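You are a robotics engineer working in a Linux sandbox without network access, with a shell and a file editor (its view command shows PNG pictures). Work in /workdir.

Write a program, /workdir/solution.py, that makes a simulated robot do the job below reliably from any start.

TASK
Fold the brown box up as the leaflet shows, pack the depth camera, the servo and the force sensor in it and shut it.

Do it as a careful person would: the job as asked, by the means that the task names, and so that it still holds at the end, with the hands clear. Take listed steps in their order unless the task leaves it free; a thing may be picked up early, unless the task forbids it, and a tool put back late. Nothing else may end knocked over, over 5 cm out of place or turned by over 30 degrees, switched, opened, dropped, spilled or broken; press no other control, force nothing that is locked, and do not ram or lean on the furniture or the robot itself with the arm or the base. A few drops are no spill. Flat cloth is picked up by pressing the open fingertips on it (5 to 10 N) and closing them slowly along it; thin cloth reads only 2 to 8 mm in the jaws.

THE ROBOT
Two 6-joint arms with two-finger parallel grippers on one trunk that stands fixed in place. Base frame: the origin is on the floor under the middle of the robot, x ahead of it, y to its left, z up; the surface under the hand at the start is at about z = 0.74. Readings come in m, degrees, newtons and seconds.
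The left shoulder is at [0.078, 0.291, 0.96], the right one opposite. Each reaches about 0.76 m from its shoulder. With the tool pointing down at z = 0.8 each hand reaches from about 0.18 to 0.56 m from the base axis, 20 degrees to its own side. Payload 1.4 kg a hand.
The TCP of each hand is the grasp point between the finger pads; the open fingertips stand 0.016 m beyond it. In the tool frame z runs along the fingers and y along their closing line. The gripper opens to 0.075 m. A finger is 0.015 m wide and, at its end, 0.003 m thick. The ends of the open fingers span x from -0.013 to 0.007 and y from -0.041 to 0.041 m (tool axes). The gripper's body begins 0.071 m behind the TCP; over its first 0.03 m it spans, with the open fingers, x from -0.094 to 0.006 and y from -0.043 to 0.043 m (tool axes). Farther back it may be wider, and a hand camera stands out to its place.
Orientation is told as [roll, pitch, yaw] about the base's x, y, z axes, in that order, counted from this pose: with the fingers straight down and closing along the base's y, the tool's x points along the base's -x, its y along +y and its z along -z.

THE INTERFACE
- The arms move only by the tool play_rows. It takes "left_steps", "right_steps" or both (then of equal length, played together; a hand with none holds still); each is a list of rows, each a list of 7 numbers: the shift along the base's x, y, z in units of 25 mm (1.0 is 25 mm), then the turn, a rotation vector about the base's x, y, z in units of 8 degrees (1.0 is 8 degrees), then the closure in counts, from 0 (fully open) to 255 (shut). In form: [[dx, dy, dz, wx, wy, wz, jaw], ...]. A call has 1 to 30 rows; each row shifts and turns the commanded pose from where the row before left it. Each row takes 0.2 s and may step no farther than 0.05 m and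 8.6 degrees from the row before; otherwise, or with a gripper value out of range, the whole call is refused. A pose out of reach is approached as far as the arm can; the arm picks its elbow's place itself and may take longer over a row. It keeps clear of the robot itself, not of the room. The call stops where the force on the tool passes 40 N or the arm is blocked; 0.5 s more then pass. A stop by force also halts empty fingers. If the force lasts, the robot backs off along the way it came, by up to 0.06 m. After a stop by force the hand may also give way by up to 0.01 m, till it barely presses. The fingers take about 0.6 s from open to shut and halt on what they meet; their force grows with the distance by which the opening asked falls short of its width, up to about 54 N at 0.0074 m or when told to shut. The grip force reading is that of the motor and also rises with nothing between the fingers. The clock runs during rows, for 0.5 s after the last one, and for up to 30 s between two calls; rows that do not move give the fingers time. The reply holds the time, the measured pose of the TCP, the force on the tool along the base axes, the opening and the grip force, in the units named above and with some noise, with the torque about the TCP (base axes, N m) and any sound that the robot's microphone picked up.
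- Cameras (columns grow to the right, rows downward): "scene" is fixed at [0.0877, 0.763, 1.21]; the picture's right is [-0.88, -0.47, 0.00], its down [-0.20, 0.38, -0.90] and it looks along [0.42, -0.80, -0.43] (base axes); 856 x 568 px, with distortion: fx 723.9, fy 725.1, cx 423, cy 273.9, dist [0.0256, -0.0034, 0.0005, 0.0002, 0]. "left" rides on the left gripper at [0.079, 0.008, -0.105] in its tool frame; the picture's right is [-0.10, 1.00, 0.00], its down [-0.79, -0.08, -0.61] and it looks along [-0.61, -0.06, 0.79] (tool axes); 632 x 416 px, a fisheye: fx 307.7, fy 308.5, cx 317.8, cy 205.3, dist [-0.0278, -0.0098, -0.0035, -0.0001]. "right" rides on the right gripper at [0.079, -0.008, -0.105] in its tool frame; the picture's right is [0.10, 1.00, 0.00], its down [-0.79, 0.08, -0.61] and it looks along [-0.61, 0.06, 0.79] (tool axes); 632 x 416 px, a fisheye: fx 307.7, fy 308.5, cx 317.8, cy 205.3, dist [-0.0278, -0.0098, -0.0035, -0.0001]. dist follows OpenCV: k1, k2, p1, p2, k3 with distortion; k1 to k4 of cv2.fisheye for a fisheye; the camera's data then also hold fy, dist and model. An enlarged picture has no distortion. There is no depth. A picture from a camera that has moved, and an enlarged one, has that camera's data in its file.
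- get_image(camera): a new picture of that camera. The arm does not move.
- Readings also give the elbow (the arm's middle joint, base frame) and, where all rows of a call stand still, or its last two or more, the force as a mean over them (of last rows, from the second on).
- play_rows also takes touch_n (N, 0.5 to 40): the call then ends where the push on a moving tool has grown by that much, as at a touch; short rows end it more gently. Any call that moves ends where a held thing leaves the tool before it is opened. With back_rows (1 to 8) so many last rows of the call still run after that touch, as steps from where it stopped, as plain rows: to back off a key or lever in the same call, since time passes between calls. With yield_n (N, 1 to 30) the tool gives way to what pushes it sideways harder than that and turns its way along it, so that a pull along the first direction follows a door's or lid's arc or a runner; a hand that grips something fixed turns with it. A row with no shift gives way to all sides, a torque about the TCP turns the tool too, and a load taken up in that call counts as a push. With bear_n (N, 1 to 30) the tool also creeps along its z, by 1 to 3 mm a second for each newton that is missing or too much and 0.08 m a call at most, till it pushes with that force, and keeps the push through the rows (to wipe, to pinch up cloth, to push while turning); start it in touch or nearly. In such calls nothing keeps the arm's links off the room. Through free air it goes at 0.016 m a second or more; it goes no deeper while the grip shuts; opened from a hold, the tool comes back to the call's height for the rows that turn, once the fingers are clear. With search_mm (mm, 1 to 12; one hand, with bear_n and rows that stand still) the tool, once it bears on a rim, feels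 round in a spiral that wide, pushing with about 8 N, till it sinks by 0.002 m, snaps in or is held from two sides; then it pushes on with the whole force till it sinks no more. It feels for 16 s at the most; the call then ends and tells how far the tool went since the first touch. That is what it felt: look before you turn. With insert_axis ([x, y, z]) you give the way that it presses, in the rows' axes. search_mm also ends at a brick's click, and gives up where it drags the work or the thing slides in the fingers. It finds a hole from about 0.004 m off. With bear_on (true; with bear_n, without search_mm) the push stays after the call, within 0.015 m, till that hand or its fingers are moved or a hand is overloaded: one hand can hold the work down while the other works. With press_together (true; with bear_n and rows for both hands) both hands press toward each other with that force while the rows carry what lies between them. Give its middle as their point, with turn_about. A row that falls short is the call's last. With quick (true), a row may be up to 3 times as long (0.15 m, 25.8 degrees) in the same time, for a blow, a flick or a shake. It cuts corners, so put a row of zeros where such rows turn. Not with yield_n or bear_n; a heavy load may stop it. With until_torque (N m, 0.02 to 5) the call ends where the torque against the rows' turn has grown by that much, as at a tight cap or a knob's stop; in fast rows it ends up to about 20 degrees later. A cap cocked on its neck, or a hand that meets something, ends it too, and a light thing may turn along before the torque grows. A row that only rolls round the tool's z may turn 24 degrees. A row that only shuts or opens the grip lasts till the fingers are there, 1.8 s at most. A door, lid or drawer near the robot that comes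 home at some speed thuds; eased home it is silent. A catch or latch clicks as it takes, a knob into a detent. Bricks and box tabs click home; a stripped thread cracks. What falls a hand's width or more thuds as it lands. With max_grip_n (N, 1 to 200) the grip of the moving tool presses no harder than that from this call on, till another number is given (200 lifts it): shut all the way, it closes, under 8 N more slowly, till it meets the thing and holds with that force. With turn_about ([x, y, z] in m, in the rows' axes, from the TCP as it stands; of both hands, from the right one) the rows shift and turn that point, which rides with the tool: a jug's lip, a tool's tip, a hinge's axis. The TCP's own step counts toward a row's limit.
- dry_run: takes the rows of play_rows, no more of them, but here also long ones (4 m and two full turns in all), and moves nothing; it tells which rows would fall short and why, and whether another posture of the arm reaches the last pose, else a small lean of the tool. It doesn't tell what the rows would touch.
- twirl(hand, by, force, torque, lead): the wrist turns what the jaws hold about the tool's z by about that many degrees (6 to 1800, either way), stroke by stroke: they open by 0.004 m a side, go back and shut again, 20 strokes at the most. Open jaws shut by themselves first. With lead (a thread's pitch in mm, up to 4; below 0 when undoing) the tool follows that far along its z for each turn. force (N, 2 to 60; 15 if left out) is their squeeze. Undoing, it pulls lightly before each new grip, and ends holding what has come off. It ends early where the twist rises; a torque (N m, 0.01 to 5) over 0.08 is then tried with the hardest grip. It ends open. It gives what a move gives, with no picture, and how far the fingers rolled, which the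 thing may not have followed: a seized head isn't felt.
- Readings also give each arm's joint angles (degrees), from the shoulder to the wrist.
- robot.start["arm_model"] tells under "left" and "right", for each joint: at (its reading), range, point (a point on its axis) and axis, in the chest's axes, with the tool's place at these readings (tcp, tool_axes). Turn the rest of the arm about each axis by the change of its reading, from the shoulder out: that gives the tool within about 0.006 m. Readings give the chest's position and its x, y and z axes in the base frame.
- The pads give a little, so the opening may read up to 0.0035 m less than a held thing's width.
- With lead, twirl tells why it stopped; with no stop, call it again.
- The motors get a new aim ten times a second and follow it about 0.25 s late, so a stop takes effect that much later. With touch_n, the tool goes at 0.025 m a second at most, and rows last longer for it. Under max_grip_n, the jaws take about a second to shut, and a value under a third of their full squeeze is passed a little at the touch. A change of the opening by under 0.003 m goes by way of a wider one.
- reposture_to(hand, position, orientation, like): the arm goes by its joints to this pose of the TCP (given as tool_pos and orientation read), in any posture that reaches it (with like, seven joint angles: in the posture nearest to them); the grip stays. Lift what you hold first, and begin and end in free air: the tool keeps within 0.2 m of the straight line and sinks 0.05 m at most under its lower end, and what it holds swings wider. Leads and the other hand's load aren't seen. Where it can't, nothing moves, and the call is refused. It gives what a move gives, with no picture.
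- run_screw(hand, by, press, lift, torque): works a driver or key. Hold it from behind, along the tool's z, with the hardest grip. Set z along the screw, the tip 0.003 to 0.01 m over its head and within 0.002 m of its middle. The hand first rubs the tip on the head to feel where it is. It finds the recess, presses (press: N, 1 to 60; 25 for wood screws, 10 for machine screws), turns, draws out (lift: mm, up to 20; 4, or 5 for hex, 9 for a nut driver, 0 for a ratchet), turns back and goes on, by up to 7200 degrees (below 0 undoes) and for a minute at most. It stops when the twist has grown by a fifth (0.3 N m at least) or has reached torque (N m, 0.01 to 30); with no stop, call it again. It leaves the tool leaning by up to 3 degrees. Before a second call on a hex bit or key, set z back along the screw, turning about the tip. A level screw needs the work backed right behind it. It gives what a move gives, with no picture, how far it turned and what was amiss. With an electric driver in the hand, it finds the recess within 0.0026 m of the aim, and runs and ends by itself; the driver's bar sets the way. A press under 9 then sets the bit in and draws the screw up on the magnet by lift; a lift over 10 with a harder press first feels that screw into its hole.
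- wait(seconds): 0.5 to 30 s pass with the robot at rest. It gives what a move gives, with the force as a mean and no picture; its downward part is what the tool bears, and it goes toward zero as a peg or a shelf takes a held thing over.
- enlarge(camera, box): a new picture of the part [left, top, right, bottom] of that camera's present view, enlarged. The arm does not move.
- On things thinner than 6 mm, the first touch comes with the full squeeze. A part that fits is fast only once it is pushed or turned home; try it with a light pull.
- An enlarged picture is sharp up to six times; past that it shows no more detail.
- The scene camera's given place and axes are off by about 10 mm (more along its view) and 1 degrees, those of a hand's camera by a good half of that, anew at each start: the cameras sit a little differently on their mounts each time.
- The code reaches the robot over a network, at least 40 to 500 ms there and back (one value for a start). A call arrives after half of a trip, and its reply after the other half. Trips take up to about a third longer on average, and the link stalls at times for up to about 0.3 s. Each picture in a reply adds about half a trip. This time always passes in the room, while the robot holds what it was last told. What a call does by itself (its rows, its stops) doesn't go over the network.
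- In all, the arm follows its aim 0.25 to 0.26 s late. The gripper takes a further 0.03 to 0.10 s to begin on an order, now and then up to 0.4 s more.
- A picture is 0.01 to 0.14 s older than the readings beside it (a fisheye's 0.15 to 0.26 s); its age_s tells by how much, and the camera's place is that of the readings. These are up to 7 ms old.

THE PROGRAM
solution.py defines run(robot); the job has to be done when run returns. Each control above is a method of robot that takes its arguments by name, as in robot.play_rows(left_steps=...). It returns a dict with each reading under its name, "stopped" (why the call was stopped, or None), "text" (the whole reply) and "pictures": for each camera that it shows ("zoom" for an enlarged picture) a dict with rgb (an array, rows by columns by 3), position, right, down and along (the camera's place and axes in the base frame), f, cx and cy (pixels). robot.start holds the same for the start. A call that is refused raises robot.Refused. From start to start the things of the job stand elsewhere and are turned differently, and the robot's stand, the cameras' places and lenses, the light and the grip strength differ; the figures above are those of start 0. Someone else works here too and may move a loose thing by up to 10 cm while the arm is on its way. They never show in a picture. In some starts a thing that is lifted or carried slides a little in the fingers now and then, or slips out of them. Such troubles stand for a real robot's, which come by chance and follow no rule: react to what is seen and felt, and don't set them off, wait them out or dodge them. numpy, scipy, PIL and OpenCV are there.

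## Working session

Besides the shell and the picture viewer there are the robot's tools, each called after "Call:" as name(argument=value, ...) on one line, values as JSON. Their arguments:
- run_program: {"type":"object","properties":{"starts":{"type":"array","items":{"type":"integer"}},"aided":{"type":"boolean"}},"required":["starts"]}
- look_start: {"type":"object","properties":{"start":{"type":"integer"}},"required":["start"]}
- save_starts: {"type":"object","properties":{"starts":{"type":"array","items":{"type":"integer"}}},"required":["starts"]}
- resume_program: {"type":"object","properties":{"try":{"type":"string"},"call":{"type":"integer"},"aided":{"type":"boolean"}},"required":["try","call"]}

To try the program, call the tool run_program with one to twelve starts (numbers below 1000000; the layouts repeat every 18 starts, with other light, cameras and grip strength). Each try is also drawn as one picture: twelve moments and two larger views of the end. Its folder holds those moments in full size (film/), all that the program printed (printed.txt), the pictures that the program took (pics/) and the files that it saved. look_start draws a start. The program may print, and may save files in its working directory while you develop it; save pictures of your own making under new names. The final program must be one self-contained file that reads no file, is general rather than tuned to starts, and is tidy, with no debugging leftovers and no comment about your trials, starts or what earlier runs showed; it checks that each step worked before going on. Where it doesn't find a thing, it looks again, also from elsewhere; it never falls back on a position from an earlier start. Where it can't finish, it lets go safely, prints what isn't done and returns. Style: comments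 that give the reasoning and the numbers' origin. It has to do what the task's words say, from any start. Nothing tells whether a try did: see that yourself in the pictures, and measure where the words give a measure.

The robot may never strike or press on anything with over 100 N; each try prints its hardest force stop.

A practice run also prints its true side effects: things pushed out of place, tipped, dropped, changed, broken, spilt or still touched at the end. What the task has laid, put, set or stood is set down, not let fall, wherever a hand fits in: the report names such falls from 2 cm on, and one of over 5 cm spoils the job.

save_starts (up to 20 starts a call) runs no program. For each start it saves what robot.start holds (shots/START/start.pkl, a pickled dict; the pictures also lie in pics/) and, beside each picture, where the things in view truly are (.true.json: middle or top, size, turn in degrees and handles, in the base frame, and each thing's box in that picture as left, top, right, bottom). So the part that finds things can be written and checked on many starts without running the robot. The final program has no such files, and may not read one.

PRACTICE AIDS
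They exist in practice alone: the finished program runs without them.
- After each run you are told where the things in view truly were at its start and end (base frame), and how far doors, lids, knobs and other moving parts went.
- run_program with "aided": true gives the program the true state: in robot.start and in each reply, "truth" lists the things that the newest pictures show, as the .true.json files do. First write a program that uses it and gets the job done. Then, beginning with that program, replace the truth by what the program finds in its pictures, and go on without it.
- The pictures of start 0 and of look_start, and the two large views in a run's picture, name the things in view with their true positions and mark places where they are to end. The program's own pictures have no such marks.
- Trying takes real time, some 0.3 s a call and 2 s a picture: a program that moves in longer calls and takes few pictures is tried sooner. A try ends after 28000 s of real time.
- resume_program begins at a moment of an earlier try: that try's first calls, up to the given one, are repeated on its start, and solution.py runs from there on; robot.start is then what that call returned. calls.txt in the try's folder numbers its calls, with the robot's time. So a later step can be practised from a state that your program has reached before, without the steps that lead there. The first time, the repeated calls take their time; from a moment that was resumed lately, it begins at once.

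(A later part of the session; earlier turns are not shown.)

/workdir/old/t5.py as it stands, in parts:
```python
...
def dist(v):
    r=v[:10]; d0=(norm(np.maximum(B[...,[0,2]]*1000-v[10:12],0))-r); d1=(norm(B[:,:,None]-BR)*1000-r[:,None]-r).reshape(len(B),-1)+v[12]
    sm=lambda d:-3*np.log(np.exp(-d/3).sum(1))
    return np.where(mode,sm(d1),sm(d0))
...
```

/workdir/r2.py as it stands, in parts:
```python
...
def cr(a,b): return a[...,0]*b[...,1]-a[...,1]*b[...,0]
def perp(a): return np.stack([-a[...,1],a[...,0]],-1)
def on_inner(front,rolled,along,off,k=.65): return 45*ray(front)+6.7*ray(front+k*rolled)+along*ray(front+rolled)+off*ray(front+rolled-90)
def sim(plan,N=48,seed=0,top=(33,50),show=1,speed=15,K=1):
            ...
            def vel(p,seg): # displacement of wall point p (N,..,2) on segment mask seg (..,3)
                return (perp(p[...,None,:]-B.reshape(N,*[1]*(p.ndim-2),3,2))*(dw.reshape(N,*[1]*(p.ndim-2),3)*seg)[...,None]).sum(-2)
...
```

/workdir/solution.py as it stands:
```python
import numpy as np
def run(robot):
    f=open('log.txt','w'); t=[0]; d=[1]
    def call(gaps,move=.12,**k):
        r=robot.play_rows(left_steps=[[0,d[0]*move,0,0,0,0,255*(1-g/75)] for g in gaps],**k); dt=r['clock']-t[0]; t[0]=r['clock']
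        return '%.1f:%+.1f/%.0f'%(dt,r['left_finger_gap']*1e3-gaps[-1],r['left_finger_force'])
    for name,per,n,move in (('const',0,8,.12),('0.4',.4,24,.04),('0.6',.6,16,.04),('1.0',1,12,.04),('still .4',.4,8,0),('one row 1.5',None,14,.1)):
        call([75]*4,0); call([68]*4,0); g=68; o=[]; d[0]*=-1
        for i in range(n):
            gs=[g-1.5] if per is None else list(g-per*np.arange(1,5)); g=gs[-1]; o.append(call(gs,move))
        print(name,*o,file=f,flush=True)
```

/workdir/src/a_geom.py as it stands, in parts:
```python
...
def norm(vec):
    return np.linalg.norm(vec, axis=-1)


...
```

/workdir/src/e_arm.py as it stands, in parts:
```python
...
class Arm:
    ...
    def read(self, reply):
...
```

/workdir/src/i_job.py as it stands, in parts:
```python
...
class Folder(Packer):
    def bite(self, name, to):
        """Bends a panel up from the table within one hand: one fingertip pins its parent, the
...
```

```bash
cd /workdir && cat src/d_room.py src/h_carry.py; cat fake.py
```

```text
# ---------------------------------------------------------------- finding things on the table
def patch(x, y, half_x, half_y):
    """Points (m) that fill a rectangle given in mm."""
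    return (np.mgrid[-half_x:half_x + 0.1:2, -half_y:half_y + 0.1:2].reshape(2, -1).T + [x, y]) * MM


def ring(radius):
    angles = np.linspace(0, 2 * np.pi, 48, endpoint=False)
    return np.c_[np.cos(angles), np.sin(angles)] * radius * MM


def frame(half_x, half_y):
    """Points along a rectangle's four sides, as many on each."""
    run, ends = np.tile(np.linspace(-0.7, 0.7, 12), 2), np.repeat([1, -1], 12)
    return np.vstack([np.c_[run, ends], np.c_[ends, run]]) * [half_x, half_y] * MM


# name: half its size in mm (the jaws close along the second), and its looks as
# (colour, height in mm, points, weight): where that colour should be, and where it should not.
THINGS = {
    'depth camera': ((44, 13), [('black', 19, patch(0, 0, 38, 7), 1), ('black', 19, frame(49, 19), -1),
                                ('black', 19, np.vstack([patch(x, 0, 5, 4) for x in (-52, 52)]), -1)]),
    'servo': ((27, 21), [('purple', 20, patch(0, 0, 18, 4), 0.7), ('purple', 20, frame(27, 13), -0.5),
                         ('black', 20, np.vstack([patch(0, y, 18, 2) for y in (-13, 13)]), 0.3),
                         ('black', 20, frame(32, 27), -0.4)]),
    'force sensor': ((24, 24), [('red', 10, ring(21), 1), ('red', 10, ring(32), -0.7)]),
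}
LEAFLET_LEAN = np.radians(30)      # the leaflet is an A3 sheet that leans back on a stand


def colour_mask(view, colour):
    soft = cv2.GaussianBlur(view.rgb, (0, 0), 1.0)
    r, g, b = soft.transpose(2, 0, 1)
    if colour == 'red':
        red = cv2.morphologyEx(np.uint8(r > 1.65 * g + 8), cv2.MORPH_CLOSE, square(7))
        for rim in cv2.findContours(red, cv2.RETR_EXTERNAL, cv2.CHAIN_APPROX_SIMPLE)[0]:
            cv2.fillConvexPoly(red, cv2.convexHull(rim), 1)       # the ring and the plate in it
        return red
    if colour == 'purple':
        return (b > 1.2 * g + 6) & (r > 1.02 * g)
    return r < 0.5 * cv2.morphologyEx(r, cv2.MORPH_CLOSE, square(91))


class Map:
    """A grid of places over the table, onto which views are thrown at any height."""

    def __init__(self, tracker, views, middle=(0.52, 0), half=(0.42, 0.68), cell=4 * MM):
        self.views, self.cell, self.allowed = views, cell, True
        self.cameras = [tracker.camera(view)[:2] for view in views]
        self.unhidden = [tracker.unhidden.get(view.eye) for view in views]
        lines = [np.arange(at - by, at + by, cell) for at, by in zip(middle, half)]
        self.places = np.stack(np.meshgrid(*lines, [TABLE], indexing='ij'), -1)[:, :, 0]

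    def share(self, images, shown, height):
        """The images' mean on the level at a height (mm); near views count for more."""
        total, count = 0, 0.5
        for image, seen, view, (place, axes) in zip(images, shown, self.views, self.cameras):
            rays = (self.places + Z * height * MM - place) @ axes
            pixels, weight = view.lens.pixels(rays), norm(rays) ** -3
            total += weight * sample(np.float32(image * seen), pixels)
            count += weight * sample(seen, pixels)
        return np.float32(total / count)

    def card(self, height):
        return self.share([view.card for view in self.views], [view.free for view in self.views], height)

    def colour(self, colour, height):
        return self.share([colour_mask(view, colour) for view in self.views], self.unhidden, height)

    def match(self, parts, yaws):
        """The best score of a pattern of (map, points, weight), and its x, y and yaw."""
        found = []
        for yaw in np.radians(yaws):
            score = 0
            for image, points, weight in parts:
                cells = np.rint(points @ rot(Z * yaw)[:2, :2].T / self.cell).astype(int)
                reach = np.abs(cells).max()
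                kernel = np.zeros((2 * reach + 1,) * 2, np.float32)
                np.add.at(kernel, tuple(cells.T + reach), weight / len(points))
                score += cv2.filter2D(image, -1, kernel, borderType=cv2.BORDER_CONSTANT)
            score = cv2.GaussianBlur(score, (0, 0), 2 * MM / self.cell) * self.allowed
            found.append((score.max(), *self.places.reshape(-1, 3)[score.argmax(), :2], yaw))
        return max(found)[0], np.array(max(found)[1:])

    def find_box(self, state):
        """The place of the box, folded as in state, or None."""
        shape = Shape(np.r_[0, 0, -TABLE, 0, 0, 0, state[6:]])
        grid = np.mgrid[-140:140:7, -170:280:7, 0:1].reshape(3, -1).T
        points = np.vstack([shape.point(name, grid[inside(panel.outline, grid * MM)]) for name, panel in PANELS.items()])
        level = np.rint(points[:, 2] / 0.025) * 25
        score, place = self.match([(self.card(height), points[level == height, :2], np.mean(level == height))
                                   for height in set(level)], range(0, 360, 4))
        return place if score > 0.4 else None

    def find_thing(self, name):
        """A thing's place, or None."""
        (long, wide), looks = THINGS[name]
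        maps = {key: self.colour(*key) for key in {look[:2] for look in looks}}
        score, place = self.match([(maps[look[:2]], *look[2:]) for look in looks], range(0, 180 if long > wide else 1, 4))
        self.score = score
        return place if score > 0.35 else None

    def find_leaflet(self):
        """Points all over the leaflet, found by its four brown drawings and the paper beside them."""
        sin, cos = np.sin(LEAFLET_LEAN), np.cos(LEAFLET_LEAN)
        parts = []
        for up, brown, paper in ((40, (100, -100), (160, 50, -50, -150)), (70, (100, -100), (160, 30, -50, -150)),
                                 (145, (-151,), (-206, -101)), (223, (147,), (203, 98))):
            for spots, weight in ((brown, 1), (paper, -0.25)):
                points = np.vstack([patch(up * sin, across, 0, 18 * abs(weight)) for across in spots])
                parts.append((self.card(up * cos), points, weight * len(spots) / 9))
        score, (x, y, yaw) = self.match(parts, range(-70, 71, 3))
        self.score = score
        up, across = np.mgrid[0:305:16j, -210:210:22j].reshape(2, -1) * MM
        points = np.c_[up * sin, across, up * cos] @ rot(Z * yaw).T + [x, y, TABLE]
        return points if score > 0.45 else points[:0]

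    def find_edge(self):
        """The table's near edge, where the dark floor begins: its normal and its distance from the origin."""
        light = self.share([view.rgb[..., 0] / np.percentile(view.rgb, 95) for view in self.views], self.unhidden, 0)
        x, y, yaw = self.match([(light, patch(10 * s, 0, 2, 350), s) for s in (1, -1)], range(-60, 61))[1]
        inward = np.array([np.cos(yaw), np.sin(yaw)])
        return inward, inward @ [x, y]


# ---------------------------------------------------------------- moving the things and the blank
def laid(points, place):
    """2-D points of the flat blank, or of a thing, when it lies at place (x, y, yaw)."""
    return points[:, :2] @ rot(Z * place[2])[:2, :2].T + place[:2]


class Packer(Worker):
    GRIP = 30          # N: ample for things of 0.1 kg, and gentle on them

    def work_place(self):
        """Where the blank is best worked on: straight across the robot, where both arms reach all
        its creases, as far as the table's edge and the leaflet allow."""
        now = self.tracker.x[Tracker.PLACE]
        ideal = np.array([0.41, -0.07 * np.sign(np.cos(now[2])), np.rint(now[2] / np.pi) * np.pi])
        borne = np.array(mirrored([(92, -120), (92, 69), (87, 242)])) * MM       # what is pressed on
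        foot = self.leaflet[self.leaflet[:, 2] < TABLE + 0.01, :2]

        def cost(off):
            room = norm(laid(RIM_AT, ideal + off)[:, None] - foot).min(initial=1) / MM
            return (((off / [0.03, 0.06, 0.25]) ** 2).sum() + max(0, 30 - room) / 3
                    + max(0, 12 - self.on_table(laid(borne, ideal + off)).min()) / 3)

        return ideal + min(np.mgrid[-0.05:0.11:17j, -0.14:0.14:15j, -0.8:0.8:21j].reshape(3, -1).T, key=cost)

    def drag_way(self):
        """The blank's places on its way to the work place. It is drawn off the leaflet before it turns."""
        now, part = self.tracker.x[Tracker.PLACE], np.linspace(0, 1, 9)[:, None]
        return now + (self.place - now) * part ** [0.7 if self.place[0] < now[0] else 1.3, 1, 1.2]

    def off_place(self):
        """How far (mm) the box's ends are from where they are to be."""
        ends = np.array([(0, -0.1), (0, 0.2)])
        return norm(laid(ends, self.place) - laid(ends, self.tracker.x[Tracker.PLACE])).max() / MM

    def drag(self):
        """Slides the box to its work place under the fingertips of both hands, which grip the
        card about three times as well as the card grips the table."""
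        press, box, ways = 15, self.box, {}
        spots = np.array([(0, -95 if self.angle('front') < 5 else 0), (0, 180)]) * MM
        places = self.drag_way()
        for arm, spot in zip(self.roles(), spots):
            path = np.array([[*laid(spot[None], place)[0], box.t[0][2] + CARD * MM] for place in places])
            turns = np.degrees(places[:, 2] - places[4, 2])

            def plan(_, yaw, lean):
                return [tip_aim(at, turn(Z, by) @ leaning(arm, path[4], yaw, lean), 0) for at, by in zip(path, turns)]

            options = [(0.1 * abs(lean - 15) + 0.02 * abs(yaw), arm, (yaw, lean))
                       for yaw in (0, 45, -45, 90, -90) for lean in (0, 15, 25, 35)]
            ways[arm] = self.choose(plan, options).aims(box)
        self.park(self.roles()[0])
        for arm in self.roles()[::-1]:
            self.travel(arm, ways[arm][0].moved(Z * 0.05))
        self.look(arm)
        if norm(self.box.t[0] - box.t[0]) > 0.015:
            return
        for arm, aims in ways.items():
            arm.pressing = True
            self.bear(arm, aims[0].pushing(-press * Z))
        # The hands are soft sideways: each is told a pull, which grows as long as it lags.
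        pulls, starts = {arm: 0.45 * press for arm in ways}, {arm: arm.tip() for arm in ways}
        for k in np.minimum(range(1, len(places) + 2), len(places) - 1):
            ahead = {arm: unit(aims[k].at - aims[k - 1].at) for arm, aims in ways.items()}
            self.play({arm: self.way(arm, [arm.bearing(aims[k].pushing(pulls[arm] * ahead[arm] - press * Z))])
                       for arm, aims in ways.items()}, step=8)
            for arm, aims in ways.items():
                lag = (aims[k].at - aims[0].at - arm.tip() + starts[arm]) @ ahead[arm] / MM + 4
                pulls[arm] = np.clip(pulls[arm] + 0.15 * lag, 0, 0.85 * press)
                arm.keep_up(press)
        self.play({arm: [(arm.q, 0)] + self.way(arm, [Aim(*arm.pose(), 0).moved(Z * 0.06)]) for arm in ways}, step=15)
        for arm in ways:
            arm.pressing = False
            self.look(arm)

    def roles(self):
        """The arm on the side of the front wall, and the one on the side of the lid."""
        return self.arms if self.box.R[0][1, 1] < 0 else self.arms[::-1]

    def in_the_way(self, name, at):
        """Whether a thing at a point would be swept by the blank, or hinder the fingers round it."""
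        room = np.array([norm(laid(EDGE_AT, place) - at[:2]).min() for place in self.drag_way()]) / MM - THINGS[name][0][0]
        return room[-1] < 35 or room[1:].min() < min(15, room[0]) or inside(
            laid(np.array(mirrored([(90, -160), (90, 270)])) * MM, self.place), at[:2])

    def set_aside(self, name):
        """Puts a thing on the nearest free spot that is within easy reach."""
        at = self.things[name]
        others = np.vstack([self.leaflet[:, :2]] + [place[:2] for other, place in self.things.items() if other != name])
        foot, spots = self.arms[int(at[1] < 0)].chain.point[0][:2], []
        for spot in sorted(np.mgrid[0.28:0.55:0.02, -0.5:0.51:0.02].reshape(2, -1).T, key=lambda spot: norm(spot - at[:2])):
            if (len(spots) < 3 and norm(spot - foot) < 0.44 and self.on_table(spot) > 60
                    and norm(others - spot).min(initial=1) > 0.095
                    and not any(self.in_the_way(name, spot + off) for off in ring(15)[::12])):
                spots.append(spot)
        turns = np.radians([0, 40, -40, 80, -80])
        self.carry(name, [(abs(by), lambda box, spot=spot, by=by: np.r_[spot, box.t[0][2], self.things[name][2] + by])
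                          for spot in spots for by in turns])

    def pack(self, name):
        """The camera lies along the back wall, the other two side by side before it: that leaves
        room for the fingers round each, and for the wings and the flap along the walls."""
        box = self.box
        if name == 'depth camera':
            u, v = 0, 33
        else:
            across = {other: box.local(np.r_[place[:2], TABLE])[0] for other, place in self.things.items()}
            mate = ({'servo', 'force sensor'} - {name}).pop()
            u, v = np.copysign(39, -across[mate] if self.packed(mate) else across[name] - across.get(mate, 0)), -13
        turns = np.radians(range(0, 360, 45 if name == 'force sensor' else 180))
        try:
            self.carry(name, [(0, lambda box, by=by: np.r_[box.point('base', [u, v, CARD]), box.state[5] + by]) for by in turns])
        except OutOfReach:
            self.set_aside(name)

    def packed(self, name):
        """Whether a thing was last seen inside the walls, clear of the wings' and the flap's way."""
        return name in self.things and (np.abs(self.box.local(thing_points(name, self.things[name]))[:, :2] - [0, 2]) < [80, 56]).all()

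    def see_thing(self, view, name, near):
        """Notes where a view shows a thing, sought within 14 cm of a point."""
        place = Map(self.tracker, [view], near[:2], (0.14, 0.14), 2 * MM).find_thing(name)
        if place is None:
            self.things.pop(name, None)
            raise Trouble(f'the {name} is not where it was expected')
        self.things[name] = place

    def carry(self, name, goals):
        """Picks a thing up and sets it down at one of goals: (cost, function of the box that gives x, y, z, yaw)."""
        (long, wide), rough = THINGS[name][0], self.things[name]

        def plan(box, yaw, pitch, goal):
            place, to = self.things[name], goal(box)
            own = rough[2] + (place[2] - rough[2] + np.pi / 2) % np.pi - np.pi / 2
            R = facing(rot(Z * own) @ turn(Z, yaw) @ Y, 1, 0, pitch)
            low = (6 + 6 * sind(abs(pitch))) * MM          # the fingertips stay above any card
            take = tip_aim(np.r_[place[:2], box.t[0][2] + low], R, min(OPEN, 2 * wide + 26))
            leave = tip_aim(to[:3] + Z * low, rot(Z * (to[3] - own)) @ R, 2 * wide + 9)
            return [take.slack(OPEN).moved(-R[:, 2] * 0.07), take, leave.moved(Z * 0.055), leave]

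        yaws = [(0, yaw) for yaw in range(0, 360, 30)] if long == wide else [
            (0.4 * abs(off), side + off) for side in (0, 180) for off in (0, 15, -15)]
        if name == 'servo':
            yaws += [(cost + 12, yaw + 90) for cost, yaw in yaws]
        arm = self.arms[int(rough[1] < 0)]
        action = self.choose(plan, [(cost + extra + 0.15 * abs(pitch), arm, (yaw, pitch, goal)) for cost, yaw in yaws
                                    for pitch in (0, 15, 30, 40, 47, -15, -30) for extra, goal in goals], [name])
        self.park(self.other(arm))
        self.travel(arm, action.aims(self.box)[0])
        view = self.view(arm)
        self.see_thing(view, name, rough)
        if norm(self.things[name][:2] - rough[:2]) > 0.025:
            return
        hover, take, over, leave = action.aims(self.box)
        way = self.carry_way(arm, name, take, leave)
        self.settle(arm, hover, 1.5)
        if not self.move(arm, take, step=10, touch_n=15):
            self.move(arm, hover)
            raise Trouble(f'the fingers met something on their way to the {name}')
        self.jaws(arm, 0, max_grip_n=self.GRIP)
        held = 1.2 * wide < arm.gap < 62 and self.play({arm: way}, step=20) and arm.gap > 1.2 * wide
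        if held:
            # The box may have been moved meanwhile; if it can't be seen past the thing, it is taken to be where it was.
            self.tracker.loosen()
            self.tracker.follow(self.view(arm))
            over, leave = action.aims(self.box)[2:]
            self.settle(arm, leave.slack(0).moved(Z * (arm.pose()[0][2] - leave.p[2])), 1.5)
            self.move(arm, leave.slack(0).moved(-Z * 2 * MM), step=10, touch_n=12)
        elif arm.gap > 1.2 * wide:
            self.move(arm, Aim(*arm.pose(), 0).moved(Z * (take.p[2] - arm.pose()[0][2])), step=10, touch_n=12)
        here = Aim(*arm.pose(), min(OPEN, arm.gap + 11))
        self.jaws(arm, here.gap)
        self.play({arm: [(loose_joints(arm, here.moved(Z * up), arm.q), gap)
                         for up, gap in ((0.025, here.gap), (0.05, here.gap), (0.09, OPEN))]}, step=15)
        view = self.view(arm)
        self.tracker.loosen()
        self.tracker.follow(view)
        self.see_thing(view, name, here.p)

    def carry_way(self, arm, name, take, leave):
        """A way for a held thing that stays as low as it can and over the table, in case it
        slips: straight, or round either end of the raised lid."""
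        box, points, balls = self.box, self.obstacles([name]), self.other_balls(arm)
        first = arm.joints(take, home_joints(arm, take))
        reach = np.array(THINGS[name][0]) * MM + 0.012
        own = rot(Z * self.things[name][2])
        whole = np.degrees(rotvec(leave.R @ take.R.T)[2])
        # Beside the lid the hand is narrowest with its jaws closing across the box.
        narrow = np.degrees(box.state[5] - np.arctan2(take.R[1, 1], take.R[0, 1]))
        narrow = (narrow - whole / 2 + 90) % 180 - 90 + whole / 2
        start, end = box.local(take.at)[1], box.local(leave.at)[1]

        def by_way_of(u):
            corners = [np.r_[box.point('base', [u, v, 0])[:2], narrow] for v in (min(start, 200), end) if u]
            corners = [np.r_[take.at[:2], 0], *corners, np.r_[leave.at[:2], whole]]
            stops = [corners[0]] + [stop for a, b in zip(corners, corners[1:])
                                    for stop in np.linspace(a, b, int(norm((b - a) / [0.02, 0.02, 12])) + 2)[1:]]
            q, lifts, aims, cost = first, [], [], 0
            for x, y, by in stops:
                aims.append(tip_aim(np.array([x, y, take.at[2]]), turn(Z, by) @ take.R, leave.gap))
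                under = (np.abs((points - aims[-1].at) @ turn(Z, by) @ own)[:, :2] < reach).all(1)
                lift = points[under, 2].max(initial=TABLE + 4 * MM) - TABLE + 0.01
                for lift in np.arange(lift, lift + 0.2, 0.02):
                    q = loose_joints(arm, aims[-1].moved(Z * lift), q)
                    if self.clearance(arm, q, leave.gap, points, balls) > 3:
                        break
                lifts.append(lift)
                cost += 0.02 + lift + 0.3 * (self.on_table(np.array([x, y])) < 15)
            way = [(first + arm.lead, 0)]
            for k, aim in enumerate(aims):
                way.append((loose_joints(arm, aim.moved(Z * max(lifts[max(0, k - 1):k + 2])), way[-1][0]), 0))
            return cost, way

        ways = []
        for u in (0, 150, -150):
            with suppress(OutOfReach):
                ways.append(by_way_of(u))
        if not ways:
            raise OutOfReach(f'the {name} cannot be carried there')
        return min(ways, key=lambda rated: rated[0])[1]
# kinematic dry test of solution.py (dev build) with stubbed vision and ideal outcomes.  fake.py START...
import sys,pickle,json,glob,os,time,numpy as np
from scipy.spatial.transform import Rotation as Rot
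def layout(s):
    T={}
    for f in glob.glob(f'/workdir/shots/{s}/pics/*.true.json'):
        t=json.load(open(f))
        for x in (t if isinstance(t,list) else t['things']): T[x['name']]=x
    return T
def one(s):
    st=pickle.load(open(f'/workdir/shots/{s}/start.pkl','rb')); T=layout(s)
    os.makedirs(f'/workdir/runs/fk_{s}',exist_ok=True); os.chdir(f'/workdir/runs/fk_{s}'); M={}; exec(compile(open('/workdir/solution.py').read(),'solution.py','exec'),M)
    W=dict(hold=None); M['print']=lambda *a,**k:k and print(*a,**k)
    class R:
        class Refused(Exception): pass
        def __init__(s): s.start=dict(st); s.r=dict(s.start,text='',stopped=None); del s.r['pictures']; s.K={n:M['Chain'](st['arm_model'][n],st['chest position']) for n in('left','right')}
        def wait(s,seconds): s.r['clock']+=seconds+.3; return s.r
        def get_image(s,camera): return dict(pictures=st['pictures'],text='',stopped=None)
        def dry_run(s,**k): return dict(text='')
        def play_rows(s,**k):
            for n in s.K:
                for r in k.get(n+'_steps',[]):
                    r=np.array(r); assert np.linalg.norm(r[:3])<=2 and np.linalg.norm(r[3:6])<=1.075 and 0<=r[6]<=255,r
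                    p,O,q=W.get('c'+n) or (s.r[n+'_tool_pos'],Rot.from_euler('xyz',s.r[n+'_orientation'],degrees=True),np.radians(s.r[n+'_joint angles'])[[0,1,3,4,5,6]])
                    p=p+r[:3]*.025; O=Rot.from_rotvec(r[3:6]*8,degrees=True)*O; A=O.as_matrix()@M['DOWN']; K=s.K[n]; q1=K.solve(p,A,q); gap=max(W.get(n,0),.075*(1-r[6]/255))
                    if K.margin(q1)<0: M['log']('LIMIT',n,None if q1 is None else np.degrees(q1).round())
                    if M['off_trunk'](p,A)<-15: M['log']('TRUNK',n,M['off_trunk'](p,A))
                    q=q if q1 is None else q1; W['c'+n]=p,O,q; tip=min((p+A@[0,k*gap/2,.016] for k in(1,-1)),key=lambda t:t[2]); F=np.zeros(3)
                    if tip[2]<.742:
                        ax,pt=K.forward(q)[2:]; Jc=np.cross(ax,tip-pt).T; C=Jc/M['Arm'].STIFFNESS@Jc.T; F[2]=(.742-tip[2])/C[2,2]
                        if gap>.005: F[:2]=-W.get('F',F*0)[:2]; F[2]-=C[2,:2]@F[:2]/C[2,2]
                        q=q+Jc.T@F/M['Arm'].STIFFNESS; p,A=K.forward(q)[:2]
                    s.r.update({n+'_tool_pos':p,n+'_orientation':Rot.from_matrix(A@M['DOWN']).as_euler('xyz',degrees=True),n+'_finger_gap':gap,n+'_contact_force':F if tip[2]<.76 else np.array([0,0,24]),n+'_joint angles':np.insert(np.degrees(q),2,0)})
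            s.r['clock']+=.8+.2*len(k.get('left_steps') or k['right_steps']); return s.r
    J,Tr=M['Job'],M['Tracker']; pl=lambda t:np.r_[t['centre'][:2],np.radians(t['yaw'])]
    def survey(self):
        self.tracker.x[Tr.PLACE]=b=pl(T['brown box']); self.things={n:pl(T[n]) if n in T else np.array([.4,(-.35,.38,.28)[i],0]) for i,n in enumerate(M['THINGS'])}
        f=f'/workdir/shots/{s}/room.pkl'
        self.leaflet,self.edge=pickle.load(open(f,'rb'))[:2] if os.path.exists(f) else (np.zeros((0,3)),(np.array([1.,0]),b[0]-.2))
        if os.path.exists(f): self.things=pickle.load(open(f,'rb'))[2]
    J.survey=survey; J.view=lambda self,arm:None; Tr.follow=lambda self,*v:True; J.look_round=lambda self:None
    def see_thing(self,view,name,near):
        if W.get('to') is not None and W['hold']: self.things[name]=W['to'](self.box)[[0,1,3]]; W.update(to=None,hold=None,left=0,right=0)
        else: W['hold']=name; W.update(left=M['THINGS'][name][0][1]*.002,right=M['THINGS'][name][0][1]*.002)
    J.see_thing=see_thing
    def after(name,f,pre=None):
        old=getattr(J,name)
        def new(self,*a,**k):
            if pre: pre(self,*a)
            r=old(self,*a,**k); f(self,r,*a); return r
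        setattr(J,name,new)
    after('choose',lambda self,r,plan,*a:W.update(to=r.settings[2]) if 'carry' in plan.__qualname__ else None)
    after('drag',lambda self,r:self.tracker.x.__setitem__(Tr.PLACE,self.place))
    after('push_ear',lambda self,r,n,to:self.tracker.guess(n,89,1))
    after('roll_over',lambda self,r:[self.tracker.guess(n,a,1) for n,a in M['LATCHED'].items()])
    after('latch',lambda self,r:self.tracker.fix(M['LATCHED']))
    after('raise_back',lambda self,r:W.update(left=0,right=0),lambda self:W.update({self.roles()[0].name:.008}))
    oldb=J.bite
    def bite(self,name,to):
        try: oldb(self,name,to)
        except M['Trouble'] as e:
            if 'no posture' in str(e): raise
        self.tracker.guess(name,{'top':20,'flap':65}.get(name,80 if name[0]=='side' else 90),1)
        if name=='top': self.tracker.guess('inner',0,1)
    J.bite=bite
    old=J.move; J.move=lambda self,arm,*a,**k:(W.update(F=a[-1].force),old(self,arm,*a,**k))[1]
    r=R(); t=time.time(); M['run'](r); L=open('log.txt').read().split('\n')
    print(s,'clock %d cpu %d'%(r.r['clock'],time.time()-t),'LIMIT',sum('LIMIT' in l for l in L),'TRUNK',sum('TRUNK' in l for l in L),'aside',sum('SET_AS' in l for l in L),*[l[:200] for l in L if 'TROUBLE' in l][:1],*[l[:200] for l in L if 'EXC' in l],flush=True)
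for s in sys.argv[1:]: one(s)
```

```bash
cd /workdir && cat r2.py r2c.py; cat ct; cat sm; cat lg
```

```text
# 2D quasi-static model of the roll-over
import numpy as np,sys
def ray(a): a=np.radians(a); return np.stack([np.cos(a),np.sin(a)],-1)
def cr(a,b): return a[...,0]*b[...,1]-a[...,1]*b[...,0]
def perp(a): return np.stack([-a[...,1],a[...,0]],-1)
def on_inner(front,rolled,along,off,k=.65): return 45*ray(front)+6.7*ray(front+k*rolled)+along*ray(front+rolled)+off*ray(front+rolled-90)
def sim(plan,N=48,seed=0,top=(33,50),show=1,speed=15,K=1):
    g=np.random.default_rng(seed); U=lambda a,b:np.tile(g.uniform(a,b,N//K),K); kz=U(1.5,4)[:,None]; kx=U(.22,.34)[:,None]; e1,e2=U(-3,3),U(-5,5); worst=np.zeros(N); far=np.zeros(N); Fm=np.zeros(N)
    A=np.stack([U(32,48),U(*top),U(2,22)],1); rest=A.copy(); mx=A/.68+15; My=U(130,230)[:,None]*np.stack([U(.9,1.15),U(.9,1.1),U(.9,1.2)],1)
    mu=U(.3,.7); err=np.stack([U(-3.5,3.5),U(-2,5)],1); stop=U(88,92)
    P=[(plan[n//(N//K)] if K>1 else plan)(a[0]+e1[n],a[1]+a[2]+e2[n]) for n,a in enumerate(A)]   # list of (finger,at,lean,gap,fx,down)
    W=np.zeros((len(P[0]),N,6))
    for n,p in enumerate(P):
        for k,(fi,at,lean,gap,fx,dn) in enumerate(p):
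            y=ray(-lean); W[k,n]=[*(at-fi*gap/2*y+err[n]),lean,gap,fx,-dn]
    H=W[0,:,:2].copy(); dt=.0012; kc=8.; L=np.array([45,6.7,42.8]); S=np.zeros((N,4,3)); S2=np.zeros((N,3,4)); Hv=np.zeros((N,2)); w=np.zeros((N,3)); old=None
    out=[]
    for k in range(1,len(W)):
        T=max(np.linalg.norm(W[k,:,:2]-W[k-1,:,:2],axis=1).mean()/speed,.6); n=int(T/dt)
        for j in range(n):
            c=W[k-1]+(W[k]-W[k-1])*(j+1)/n; y=ray(-c[:,2]); z=perp(y); gap=c[:,3:4]
            d=ray(np.cumsum(A,1)); E=np.cumsum(d*L[:,None],1); B=E-d*L[:,None]
            tips=H[:,None]+y[:,None]*np.stack([-gap/2-3.5,-gap/2,gap/2,gap/2+3.5],1)
            vt=np.zeros_like(tips) if old is None else (tips-old); old=tips
            dw=np.radians(w)
            def vel(p,seg): # displacement of wall point p (N,..,2) on segment mask seg (..,3)
                return (perp(p[...,None,:]-B.reshape(N,*[1]*(p.ndim-2),3,2))*(dw.reshape(N,*[1]*(p.ndim-2),3)*seg)[...,None]).sum(-2)
            low=np.tril(np.ones((3,3)))
            r=tips[:,:,None]-B[:,None]; s=np.clip((r*d[:,None]).sum(-1),0,L); cp=B[:,None]+s[...,None]*d[:,None]; v=tips[:,:,None]-cp; dist=np.linalg.norm(v,axis=-1)+1e-9; nn=v/dist[...,None]
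            fn=kc*np.maximum(0,2.1-dist); fn=fn*(1+fn/8); t=perp(nn)
            S=np.clip(S+kc*.5*((vt[:,:,None]-vel(cp,low[None]))*t).sum(-1),-mu[:,None,None]*fn,mu[:,None,None]*fn)
            F=-fn[...,None]*nn+S[...,None]*t     # on the wall
            M=(cr(cp[...,None,:]-B[:,None,None],F[...,None,:])*low).sum((1,2)); FH=-F.sum((1,2))
            # wall vertices against finger faces
            fd=z[:,None]+y[:,None]*np.array([-.26,-.057,.057,.26])[None,:,None]; fd/=np.linalg.norm(fd,axis=-1,keepdims=True)
            r=E[:,:,None]-tips[:,None]; s=np.clip((r*fd[:,None]).sum(-1),1,70); v=r-s[...,None]*fd[:,None]; dist=np.linalg.norm(v,axis=-1)+1e-9; nn=v/dist[...,None]
            fn=kc*np.maximum(0,2.1-dist)*(s>1); fn=fn*(1+fn/8); t=perp(nn)
            S2=np.clip(S2+kc*.5*((vt[:,None]-vel(E,low)[:,:,None])*t).sum(-1),-mu[:,None,None]*fn,mu[:,None,None]*fn)
            F=(fn[...,None]*nn+S2[...,None]*t).sum(2); M+=(cr(E[:,:,None]-B[:,None],F[:,:,None])*low).sum(1); FH-=F.sum(1)
            # ears: stop for the front wall, their upper edge
            Me=60*np.maximum(0,A[:,0]-stop); M[:,0]-=Me
            e=np.array([-3.4,41.3]); r=e-B; s=np.clip((r*d).sum(-1),0,L); cp=B+s[...,None]*d; v=cp-e; dist=np.linalg.norm(v,axis=-1)+1e-9
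            F=(kc*np.maximum(0,3.3-dist)*[0,1,1]/dist)[...,None]*v; M+=(cr(cp[:,:,None]-B[:,None],F[:,:,None])*low).sum(1)
            tab=B[:,2]+45.9*d[:,2]; M+=cr(tab[:,None]-B,np.array([0,1.]))*(kc*np.maximum(0,2-tab[:,1]))[:,None]
            if j%20==0 and k>1: worst=np.maximum(worst,Me); far=np.maximum(far,abs(((tips[:,1]-B[:,2])*d[:,2]).sum(1)-22)); Fm=np.maximum(Fm,np.linalg.norm(FH,axis=1))
            mx=np.maximum(mx,A); span=10.2+.32*mx; el=A-rest; M-=My*el/span; rest+=np.sign(el)*np.maximum(0,abs(el)-span)*dt/.6
            w=np.degrees(M/np.array([150,45,35.])*dt); A=A+w
            e=c[:,:2]-H; FH+=c[:,4:6]+y*(kx*(e*y).sum(1,keepdims=True))+z*(kz*(e*z).sum(1,keepdims=True)); H=H+FH/.03*dt
        lead=tips[:,1]-B[:,2]; al=(lead*d[:,2]).sum(1); of=-cr(d[:,2],lead)
        q=lambda x:'%4.0f%4.0f%4.0f'%tuple(np.percentile(x,[3,50,97]))
        if show: print('%2d fr%s | to%s | in%s | along%s | off%s | Me%s | trail out%s up%s'%(k,q(A[:,0]),q(A[:,1]),q(A[:,2]),q(al),q(of),q(Me),q(tips[:,2,0]),q(tips[:,2,1])),flush=True)
    ok=(A[:,0]>75)&(A[:,1]>65)&(A.sum(1)>215); cost=3.*~ok+np.minimum(worst/300,2)**2*.5+np.clip(far-12,0,10)/10+np.clip(A[:,1]-100,0,20)/40+np.clip(85-A[:,1],0,20)/20+np.clip(Fm-12,0,20)/20
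    if show: print('ok',ok.mean(),'cost',cost.mean(),'Me',np.percentile(worst,[50,97]).round(),'F',np.percentile(Fm,[50,97]).round())
    return cost
def make(stops,first=(28,18,27,45)):
    def plan(f,r):
        b=on_inner(f,r,*first[:2])
        return [(-1,b+[0,25],first[2],first[3],0,0),(-1,b,first[2],first[3],0,0)]+[(-1,on_inner(fr,ro(r) if callable(ro) else ro,al,3),*rest) for fr,ro,al,*rest in stops]
    return plan
from r2 import *
import pickle
# leading pad's end (out, up), lean, gap, inward force, down force
FF=[(-1.5,0),(-2.5,1),(-3,3),(-2,3),(-.5,5),(1,5)]
def mk(x):
    x=x.reshape(-1,4)
    def plan(f,r):
        b=on_inner(f,r,14,16)
        return [(-1,b+[0,8],x[0,2],x[0,3],0,0),(-1,b,x[0,2],x[0,3],0,0)]+[(-1,w[:2],w[2],w[3],*F) for w,F in zip(x,FF)]+[(-1,on_inner(88,145,33,3),0,32,2,3)]
    return plan
if __name__=='__main__':
    a=[(55,64,14,25,55),(72,72,13,25,55),(87,78,13,25,55),(87,82,13,25,38),(89,105,25,20,38),(88,122,31,10,38)]
    m=np.array([[*on_inner(f,r,al,3),le,g] for f,r,al,le,g in a]).ravel(); sd=np.tile([4,3,4,6.],6); g=np.random.default_rng(int(sys.argv[1]))
    for it in range(14):
        X=m+sd*g.normal(size=(24,len(m))); X[0]=m; X[:,2::4]=np.clip(X[:,2::4],0,32); X[:,3::4]=np.clip(X[:,3::4],25,70)
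        c=sim([mk(x) for x in X],N=24*30,K=24,seed=it+100*int(sys.argv[1]),show=0,speed=20).reshape(24,-1).mean(1); e=X[np.argsort(c)[:6]]
        m=e.mean(0); sd=.7*sd+.3*e.std(0); print(it,c[0].round(2),np.sort(c)[:3].round(2),flush=True); pickle.dump(m,open(f'/tmp/cem{sys.argv[1]}.pkl','wb'))
    print(m.reshape(-1,4).round()); sim(mk(m),N=300,seed=999,speed=12)
#!/usr/bin/env python3
# ct RUN: per start the rest angles after each try of each crease
import sys,glob,re
for f in sorted(glob.glob(f'/workdir/runs/{sys.argv[1]}*/log.txt')):
    out=[];key=None;last=None
    for l in open(f):
        w=l.split()
        if not w[0].isdigit(): continue
        if w[1]=='TROUBLE': out.append('!T%s '%w[0]); key=None
        elif w[1] in('EXC','DONE'): out.append(' '+' '.join(w[:6]))
        elif w[1]=='TEXT':
            if 'limit at' in l: out.append('*')
        elif w[1].isupper() and w[1] not in('STAGE','PLACE'):
            m=re.match(r' *\d+ (BITE|PUSH_EAR|SQUARE_SIDE) \[?([a-z ]+?) ?(-?1\])? ?\d*$',l.strip())
            key=(''.join(x[0] for x in m.group(2).split())+'+-'['-' in m.group(3)] if m.group(3) else m.group(2)[:2]) if m else None
            name=('sq' if w[1][:2]=='SQ' else '')+key if m else w[1].lower().replace('set_aside','aside')[:7]
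            out.append(',' if name==last and m else ' '+name+':'*bool(m)); last=name; out.append(''); cur=len(out)-1
        elif w[1]=='look' and key:
            m=re.search(re.escape(' '+key)+r'=(-?\d+)(?:/(-?\d+)(\??)(!?))?',l)
            if m: out[cur]=m.group(1)+('/'+m.group(2) if m.group(4) else '')
            if key=='to':
                m2=re.search(r' in=(-?\d+)(?:/(-?\d+))?',l)
                if m and m2: out[cur]='%d'%(int(m.group(1))+int(m2.group(1)))+('/%s+%s'%(m.group(2),m2.group(2)) if m.group(2) else '')
    print(f.split('/')[-2][9:],''.join(out).replace(' survey',''))
#!/usr/bin/env python3
# sm RUN : one compact line per action (last look of it), troubles
import sys,glob,re,os
for f in sorted(glob.glob(f'/workdir/runs/{sys.argv[1]}*/log.txt')):
    out=[];cur=None
    for l in open(f):
        w=l.split(); t=w[0]
        if not t.isdigit() or int(t)<int(os.environ.get('FROM',0)): continue
        if w[1] in('TROUBLE','EXC','DONE'): out.append('\n  '+' '.join(w)[:150]+'\n'); cur=None
        elif w[1]=='TEXT':
            m=re.search(r'limit at (\d+) N|click|held thing|out of reach|meet|leant|blocked|thud|touch',l); out.append('<%s %s>'%(t,m.group(0) if m else l[10:90]))
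        elif w[1].isupper() and w[1] not in('STAGE','PLACE'): out.append('| '+t+' '+w[1].lower()+''.join(x.strip('[]')[:2] for x in w[2:] if not x.isdigit() or len(x)<3)); out.append(''); cur=len(out)-1
        elif w[1]=='look' and cur is not None:
            a=[x for x in w[3:] if '=' in x and (x.endswith('!') or abs(float(re.split('[=/]',x)[1]))>4 or x[:2] in('s+','s-'))]
            def big(x):
                k,v=re.split('[=/]',x)[:2]; ch=abs(float(v)-last.get(k,0))>2.5; last[k]=float(v); return ch or x.endswith('!')
            if 'last' not in dir() or last.get('f')!=f: last={'f':f}
            a=[x for x in a if big(x)]
            if a: out[cur]=' '.join(a)
    print('==',f.split('/')[-2],' '.join(x for x in out if x))
#!/bin/bash
# lg RUN [lines] [width]   (V=1 shows play lines; FROM=clock)
for f in /workdir/runs/$1*/log.txt; do echo "== $f" | sed 's/.*runs.//'; awk -v a=${FROM:-0} -v b=${TO:-99999} '$1>=a && $1<=b' $f | if [ -n "$V" ]; then cat; else grep -v '   \.'; fi | cut -c1-${3:-170} | head -${2:-45}; done
```

```bash
cd /workdir && for s in 25 26 29; do t=$(grep -m1 ROLL_OVER runs/065_start$s/log.txt | awk '{print $1}'); echo "== $s $t"; awk -v t=$t '$1>=t && $1<=t+75' runs/065_start$s/log.txt | grep -E "roll_over|TEXT" | cut -c1-150 | head -14; done
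```

```text
== 25 1176
1176   use roll_over left [1 0] [0 28.8 48.3] 0s
1210    . roll_over l [0 -149 40] [-0 1 2] g 58 0 
1220    . roll_over l [2 -69 43] [-3 2 6] g 37 1 fr=84 fe+=104
1224    . roll_over l [1 -55 41] [-4 3 5] g 33.2 0 fr=91 to=74 in=20 s+=88 fe+=109 s-=87 fe-=98
1226    . roll_over l [1 -55 38] [-3 2 7] g 31.5 3 to=82 in=23 s+=91 fe+=104 fe-=94
1228    . roll_over l [0 -57 24] [-3 0 7] g 31.9 1 to=98 in=33 fe+=93 s-=90
1231    . roll_over l [1 -58 12] [-1 2 7] g 26.6 2 in=54
1233    . roll_over l [1 -68 12] [4 -9 10] g 10.5 54 to=69 in=109 s+=88 s-=89 fe-=90
1235    . roll_over l [1 -69 12] [-6 2 5] g 8.8 44 to=76 in=104
1239    . roll_over l [1 -69 10] [-0 -0 3] g 9.5 4 to=78 in=101
1241    . roll_over l [1 -69 10] [-5 1 3] g 8.7 55 
1243    . roll_over l [3 -70 9] [5 -3 -2] g 34.7 0 in=100
1244    . roll_over l [-2 -68 97] [1 -0 -3] g 34.7 0 
== 26 1754
1754   use roll_over left [1 0] [0 30.4 40.9] 0s
1791    . roll_over l [1 -147 44] [-0 0 2] g 57.6 0 
1801    . roll_over l [0 -70 43] [-4 2 5] g 37.3 0 fr=81 to=74 in=12 s+=80 fe+=106 fe-=95
1805    . roll_over l [-0 -55 42] [-5 3 6] g 33.3 0 fr=91 in=14 s+=87 fe+=116 s-=87 fe-=106
1807    . roll_over l [-1 -55 40] [-3 4 16] g 31.2 1 to=78 in=18 s+=90 s-=89
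1810    . roll_over l [4 -58 34] [-0 5 32] g 30.9 0 to=80 in=20 s+=92
1812 TEXT stopped in row 6 (left hand): the force on the tool passed its limit at 41 N (the readings are from after the stop); the commanded pose is n
1812    . roll_over l [0 -55 41] [2 2 16] g 30.3 6 
1815 TEXT stopped in row 12 (left hand): the force on the tool passed its limit at 43 N (the readings are from after the stop); the commanded pose is 
1815    . roll_over l [0 -55 40] [-1 2 15] g 30.1 4 
1817 TEXT stopped in row 4 (left hand): the force on the tool passed its limit at 52 N (the readings are from after the stop); the commanded pose is n
1817    . roll_over l [1 -60 45] [3 2 21] g 31.7 0 fr=84 to=82 in=15 s+=87 fe+=102 s-=87 fe-=97
1818 TEXT stopped in row 3 (left hand): the force on the tool passed its limit at 71 N (the readings are from after the stop); the commanded pose is n
1818    . roll_over l [2 -61 45] [-2 1 15] g 0.2 2 fr=91 to=80 in=7 fe+=99 fe-=95
== 29 2019
2019   use roll_over right [-1 0] [0 25 48.3] 0s
2054    . roll_over r [-2 -149 40] [-0 -0 2] g 57.5 0 
2065    . roll_over r [-4 -68 43] [-6 -5 8] g 37.5 0 to=54 fe+=104 fe-=108
2069    . roll_over r [-4 -65 44] [-0 -11 16] g 32.2 0 to=60 in=21 s+=83 fe+=106
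2070    . roll_over r [-4 -65 45] [0 -7 23] g 30.5 0 to=63
2073    . roll_over r [-8 -68 38] [4 -3 30] g 31.2 0 to=78 s+=90 s-=90
2076 TEXT stopped in row 9 (right hand): the force on the tool passed its limit at 44 N (the readings are from after the stop); the commanded pose is 
2076    . roll_over r [-4 -67 43] [3 -1 14] g 31.8 0 to=82 s+=92
2080 TEXT stopped in row 16 (right hand): the force on the tool passed its limit at 42 N (the readings are from after the stop); the commanded pose is
2080    . roll_over r [-5 -65 42] [2 -1 15] g 26.9 0 to=85 fe+=104 fe-=104
2082 TEXT stopped in row 6 (right hand): the force on the tool passed its limit at 47 N (the readings are from after the stop); the commanded pose is 
2082    . roll_over r [-5 -64 42] [-0 -2 13] g 14.3 2 fr=89 to=92 in=18 fe+=98 fe-=95
2084 TEXT stopped in row 5 (right hand): the force on the tool passed its limit at 42 N (the readings are from after the stop); the commanded pose is 
2084    . roll_over r [-5 -65 42] [5 0 15] g 14.3 6 to=94 in=20 fe+=96 fe-=92
```

```bash
cd /workdir
python3 - <<'E'
s=open('r2.py').read()
s=s.replace("    out=[]\n","    out=[]; e0=np.stack([U(-2.5,.5),41.3+U(3.5,8.5)],1); Ec=e0.copy(); S3=np.zeros((N,3)); ve=np.zeros((N,2)); mc=U(.4,.8); ke=U(.02,.045)\n")
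s=s.replace("            tab=B[:,2]","""            r=Ec[:,None]-B; s=np.clip((r*d).sum(-1),0,L); cp=B+s[...,None]*d; v=cp-Ec[:,None]; dist=np.linalg.norm(v,axis=-1)+1e-9; nn=v/dist[...,None]; t=perp(nn)
            fn=kc*np.maximum(0,3.1-dist); S3=np.clip(S3+kc*.5*((ve[:,None]-vel(cp,low))*t).sum(-1),-mc[:,None]*fn,mc[:,None]*fn)
            F=fn[...,None]*nn+S3[...,None]*t; M+=(cr(cp[:,:,None]-B[:,None],F[:,:,None])*low).sum(1)
            Fe=-F.sum(1)+(e0-Ec)*np.stack([2*ke,.45+0*ke],1); Fe[:,1]+=kc*np.maximum(0,39.8-Ec[:,1]); ve=Fe/.03*dt; Ec=Ec+ve
            tab=B[:,2]""")
s=s.replace("| trail out%s up%s'%","| trail out%s up%s | ear%s'%").replace("q(tips[:,2,1])),flush","q(tips[:,2,1]),q(90-np.degrees(np.arcsin((Ec[:,0]+3.4)/39)))),flush")
open('r3.py','w').write(s)
open('r3a.py','w').write('''from r3 import *
def mk(stops):
    def plan(f,r):
        b=on_inner(f,r,14,16)
        return [(-1,b+[0,8],*stops[0][1:3],0,0),(-1,b,*stops[0][1:3],0,0)]+[(-1,np.array(w[0],float),*w[1:]) for w in stops]
    return plan
old=(((26, 60), 25, 58, -1.5, 0), ((9, 61), 25, 56, -2.5, 1), ((-7, 53), 28, 55, -3, 3), ((-14, 48), 29, 37, -2, 3),((-33, 46), 19, 33, -0.5, 5), ((-32, 38), 9, 31, 1, 5), ((-27, 20), 0, 32, 2, 3))
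new=(((26, 60), 45, 38, -1.5, 0), ((5, 62), 48, 38, -2.5, 1), ((-10, 62), 50, 38, -4, 1), ((-21, 64), 50, 37, -4, 0), ((-27, 54), 32, 34, -3.5, 3),((-32, 46), 19, 33, -0.5, 5), ((-32, 38), 9, 31, 1, 5), ((-27, 20), 0, 32, 2, 3))
if __name__=='__main__':
    for p in sys.argv[1:]: sim(mk(eval(p)),N=150,seed=5,speed=12)
''')
E
time python3 r3a.py old new
```

```text
 1 fr  32  39  47 | to  33  42  50 | in   3  13  22 | along  10  16  20 | off  11  17  21 | Me   0   0   0 | trail out  94 103 113 up  17  27  35 | ear  84  86  88
 2 fr  42  48  55 | to  38  47  55 | in   5  15  24 | along  15  21  28 | off   4   4   5 | Me   0   0   0 | trail out  74  78  82 up  33  37  40 | ear  84  86  88
 3 fr  50  59  67 | to  45  54  62 | in   8  18  28 | along  13  21  29 | off   3   3   4 | Me   0   0   0 | trail out  55  60  64 up  35  39  42 | ear  84  86  88
 4 fr  54  70  82 | to  56  66  76 | in  12  24  35 | along  12  20  37 | off   2   2   2 | Me   0   0   0 | trail out  36  40  43 up  27  30  33 | ear  85  87  93
 5 fr  60  76  90 | to  60  71  81 | in  12  27  38 | along  12  20  30 | off   1   2   2 | Me   0   0  35 | trail out  13  17  21 up  30  34  37 | ear  85  94 104
 6 fr  71  87  93 | to  63  75  84 | in  14  29  40 | along  15  23  27 | off   1   2   2 | Me   0   0 185 | trail out   1   6  13 up  31  35  38 | ear  90 101 112
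 7 fr  78  89  93 | to  70  82  91 | in  17  32  44 | along  17  23  26 | off   1   1   2 | Me   0   0 144 | trail out   1   5  10 up  32  36  38 | ear  89 100 113
 8 fr  86  88  91 | to  87  99 113 | in  21  39  53 | along  26  31  35 | off   1   2   2 | Me   0   0  64 | trail out   2   4   7 up  19  23  27 | ear  88  90  93
ok 1.0 cost 0.33632660119887814 Me [  8. 203.] F [11. 42.]
 1 fr  32  39  47 | to  33  42  50 | in   3  13  22 | along  10  16  21 | off  11  17  21 | Me   0   0   0 | trail out  68  78  87 up  15  25  33 | ear  84  86  88
 2 fr  41  47  55 | to  38  47  54 | in   5  15  24 | along  15  22  29 | off   3   4   4 | Me   0   0   0 | trail out  49  53  56 up  30  34  38 | ear  84  86  88
 3 fr  50  60  70 | to  45  54  64 | in   7  19  28 | along  14  23  33 | off   2   2   2 | Me   0   0   0 | trail out  27  31  34 up  31  35  39 | ear  84  86  88
 4 fr  65  72  82 | to  46  54  63 | in   8  18  27 | along  20  27  32 | off   2   2  11 | Me   0   0   0 | trail out   8  14  18 up  32  36  46 | ear  84  86  89
 5 fr  80  86  92 | to  37  47  53 | in   6  14  22 | along  22  24  28 | off   2   2  17 | Me   0   0 103 | trail out  -2   4   8 up  33  37  47 | ear  86  89  98
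 6 fr  84  90  93 | to  47  57  65 | in  11  20  30 | along  21  23  28 | off   2   2   8 | Me   0   0 172 | trail out  -3   2   6 up  34  38  47 | ear  88  95 101
 7 fr  85  90  93 | to  56  69  77 | in  15  25  36 | along  22  23  27 | off   1   2   2 | Me   0  24 155 | trail out  -1   2   5 up  33  37  46 | ear  89  96 102
 8 fr  83  89  92 | to  66  80  90 | in  18  30  42 | along  22  23  25 | off   1   2   2 | Me   0   4  79 | trail out   1   2   6 up  32  35  40 | ear  88  95 101
 9 fr  86  88  91 | to  87  99 112 | in  22  38  52 | along  26  31  35 | off   1   2   2 | Me   0   0  59 | trail out   2   4   7 up  19  23  27 | ear  89  90  93
ok 0.9866666666666667 cost 0.23754465904760774 Me [ 37. 184.] F [ 9. 35.]
real	0m47.980s
user	0m39.672s
sys	0m0.065s
```

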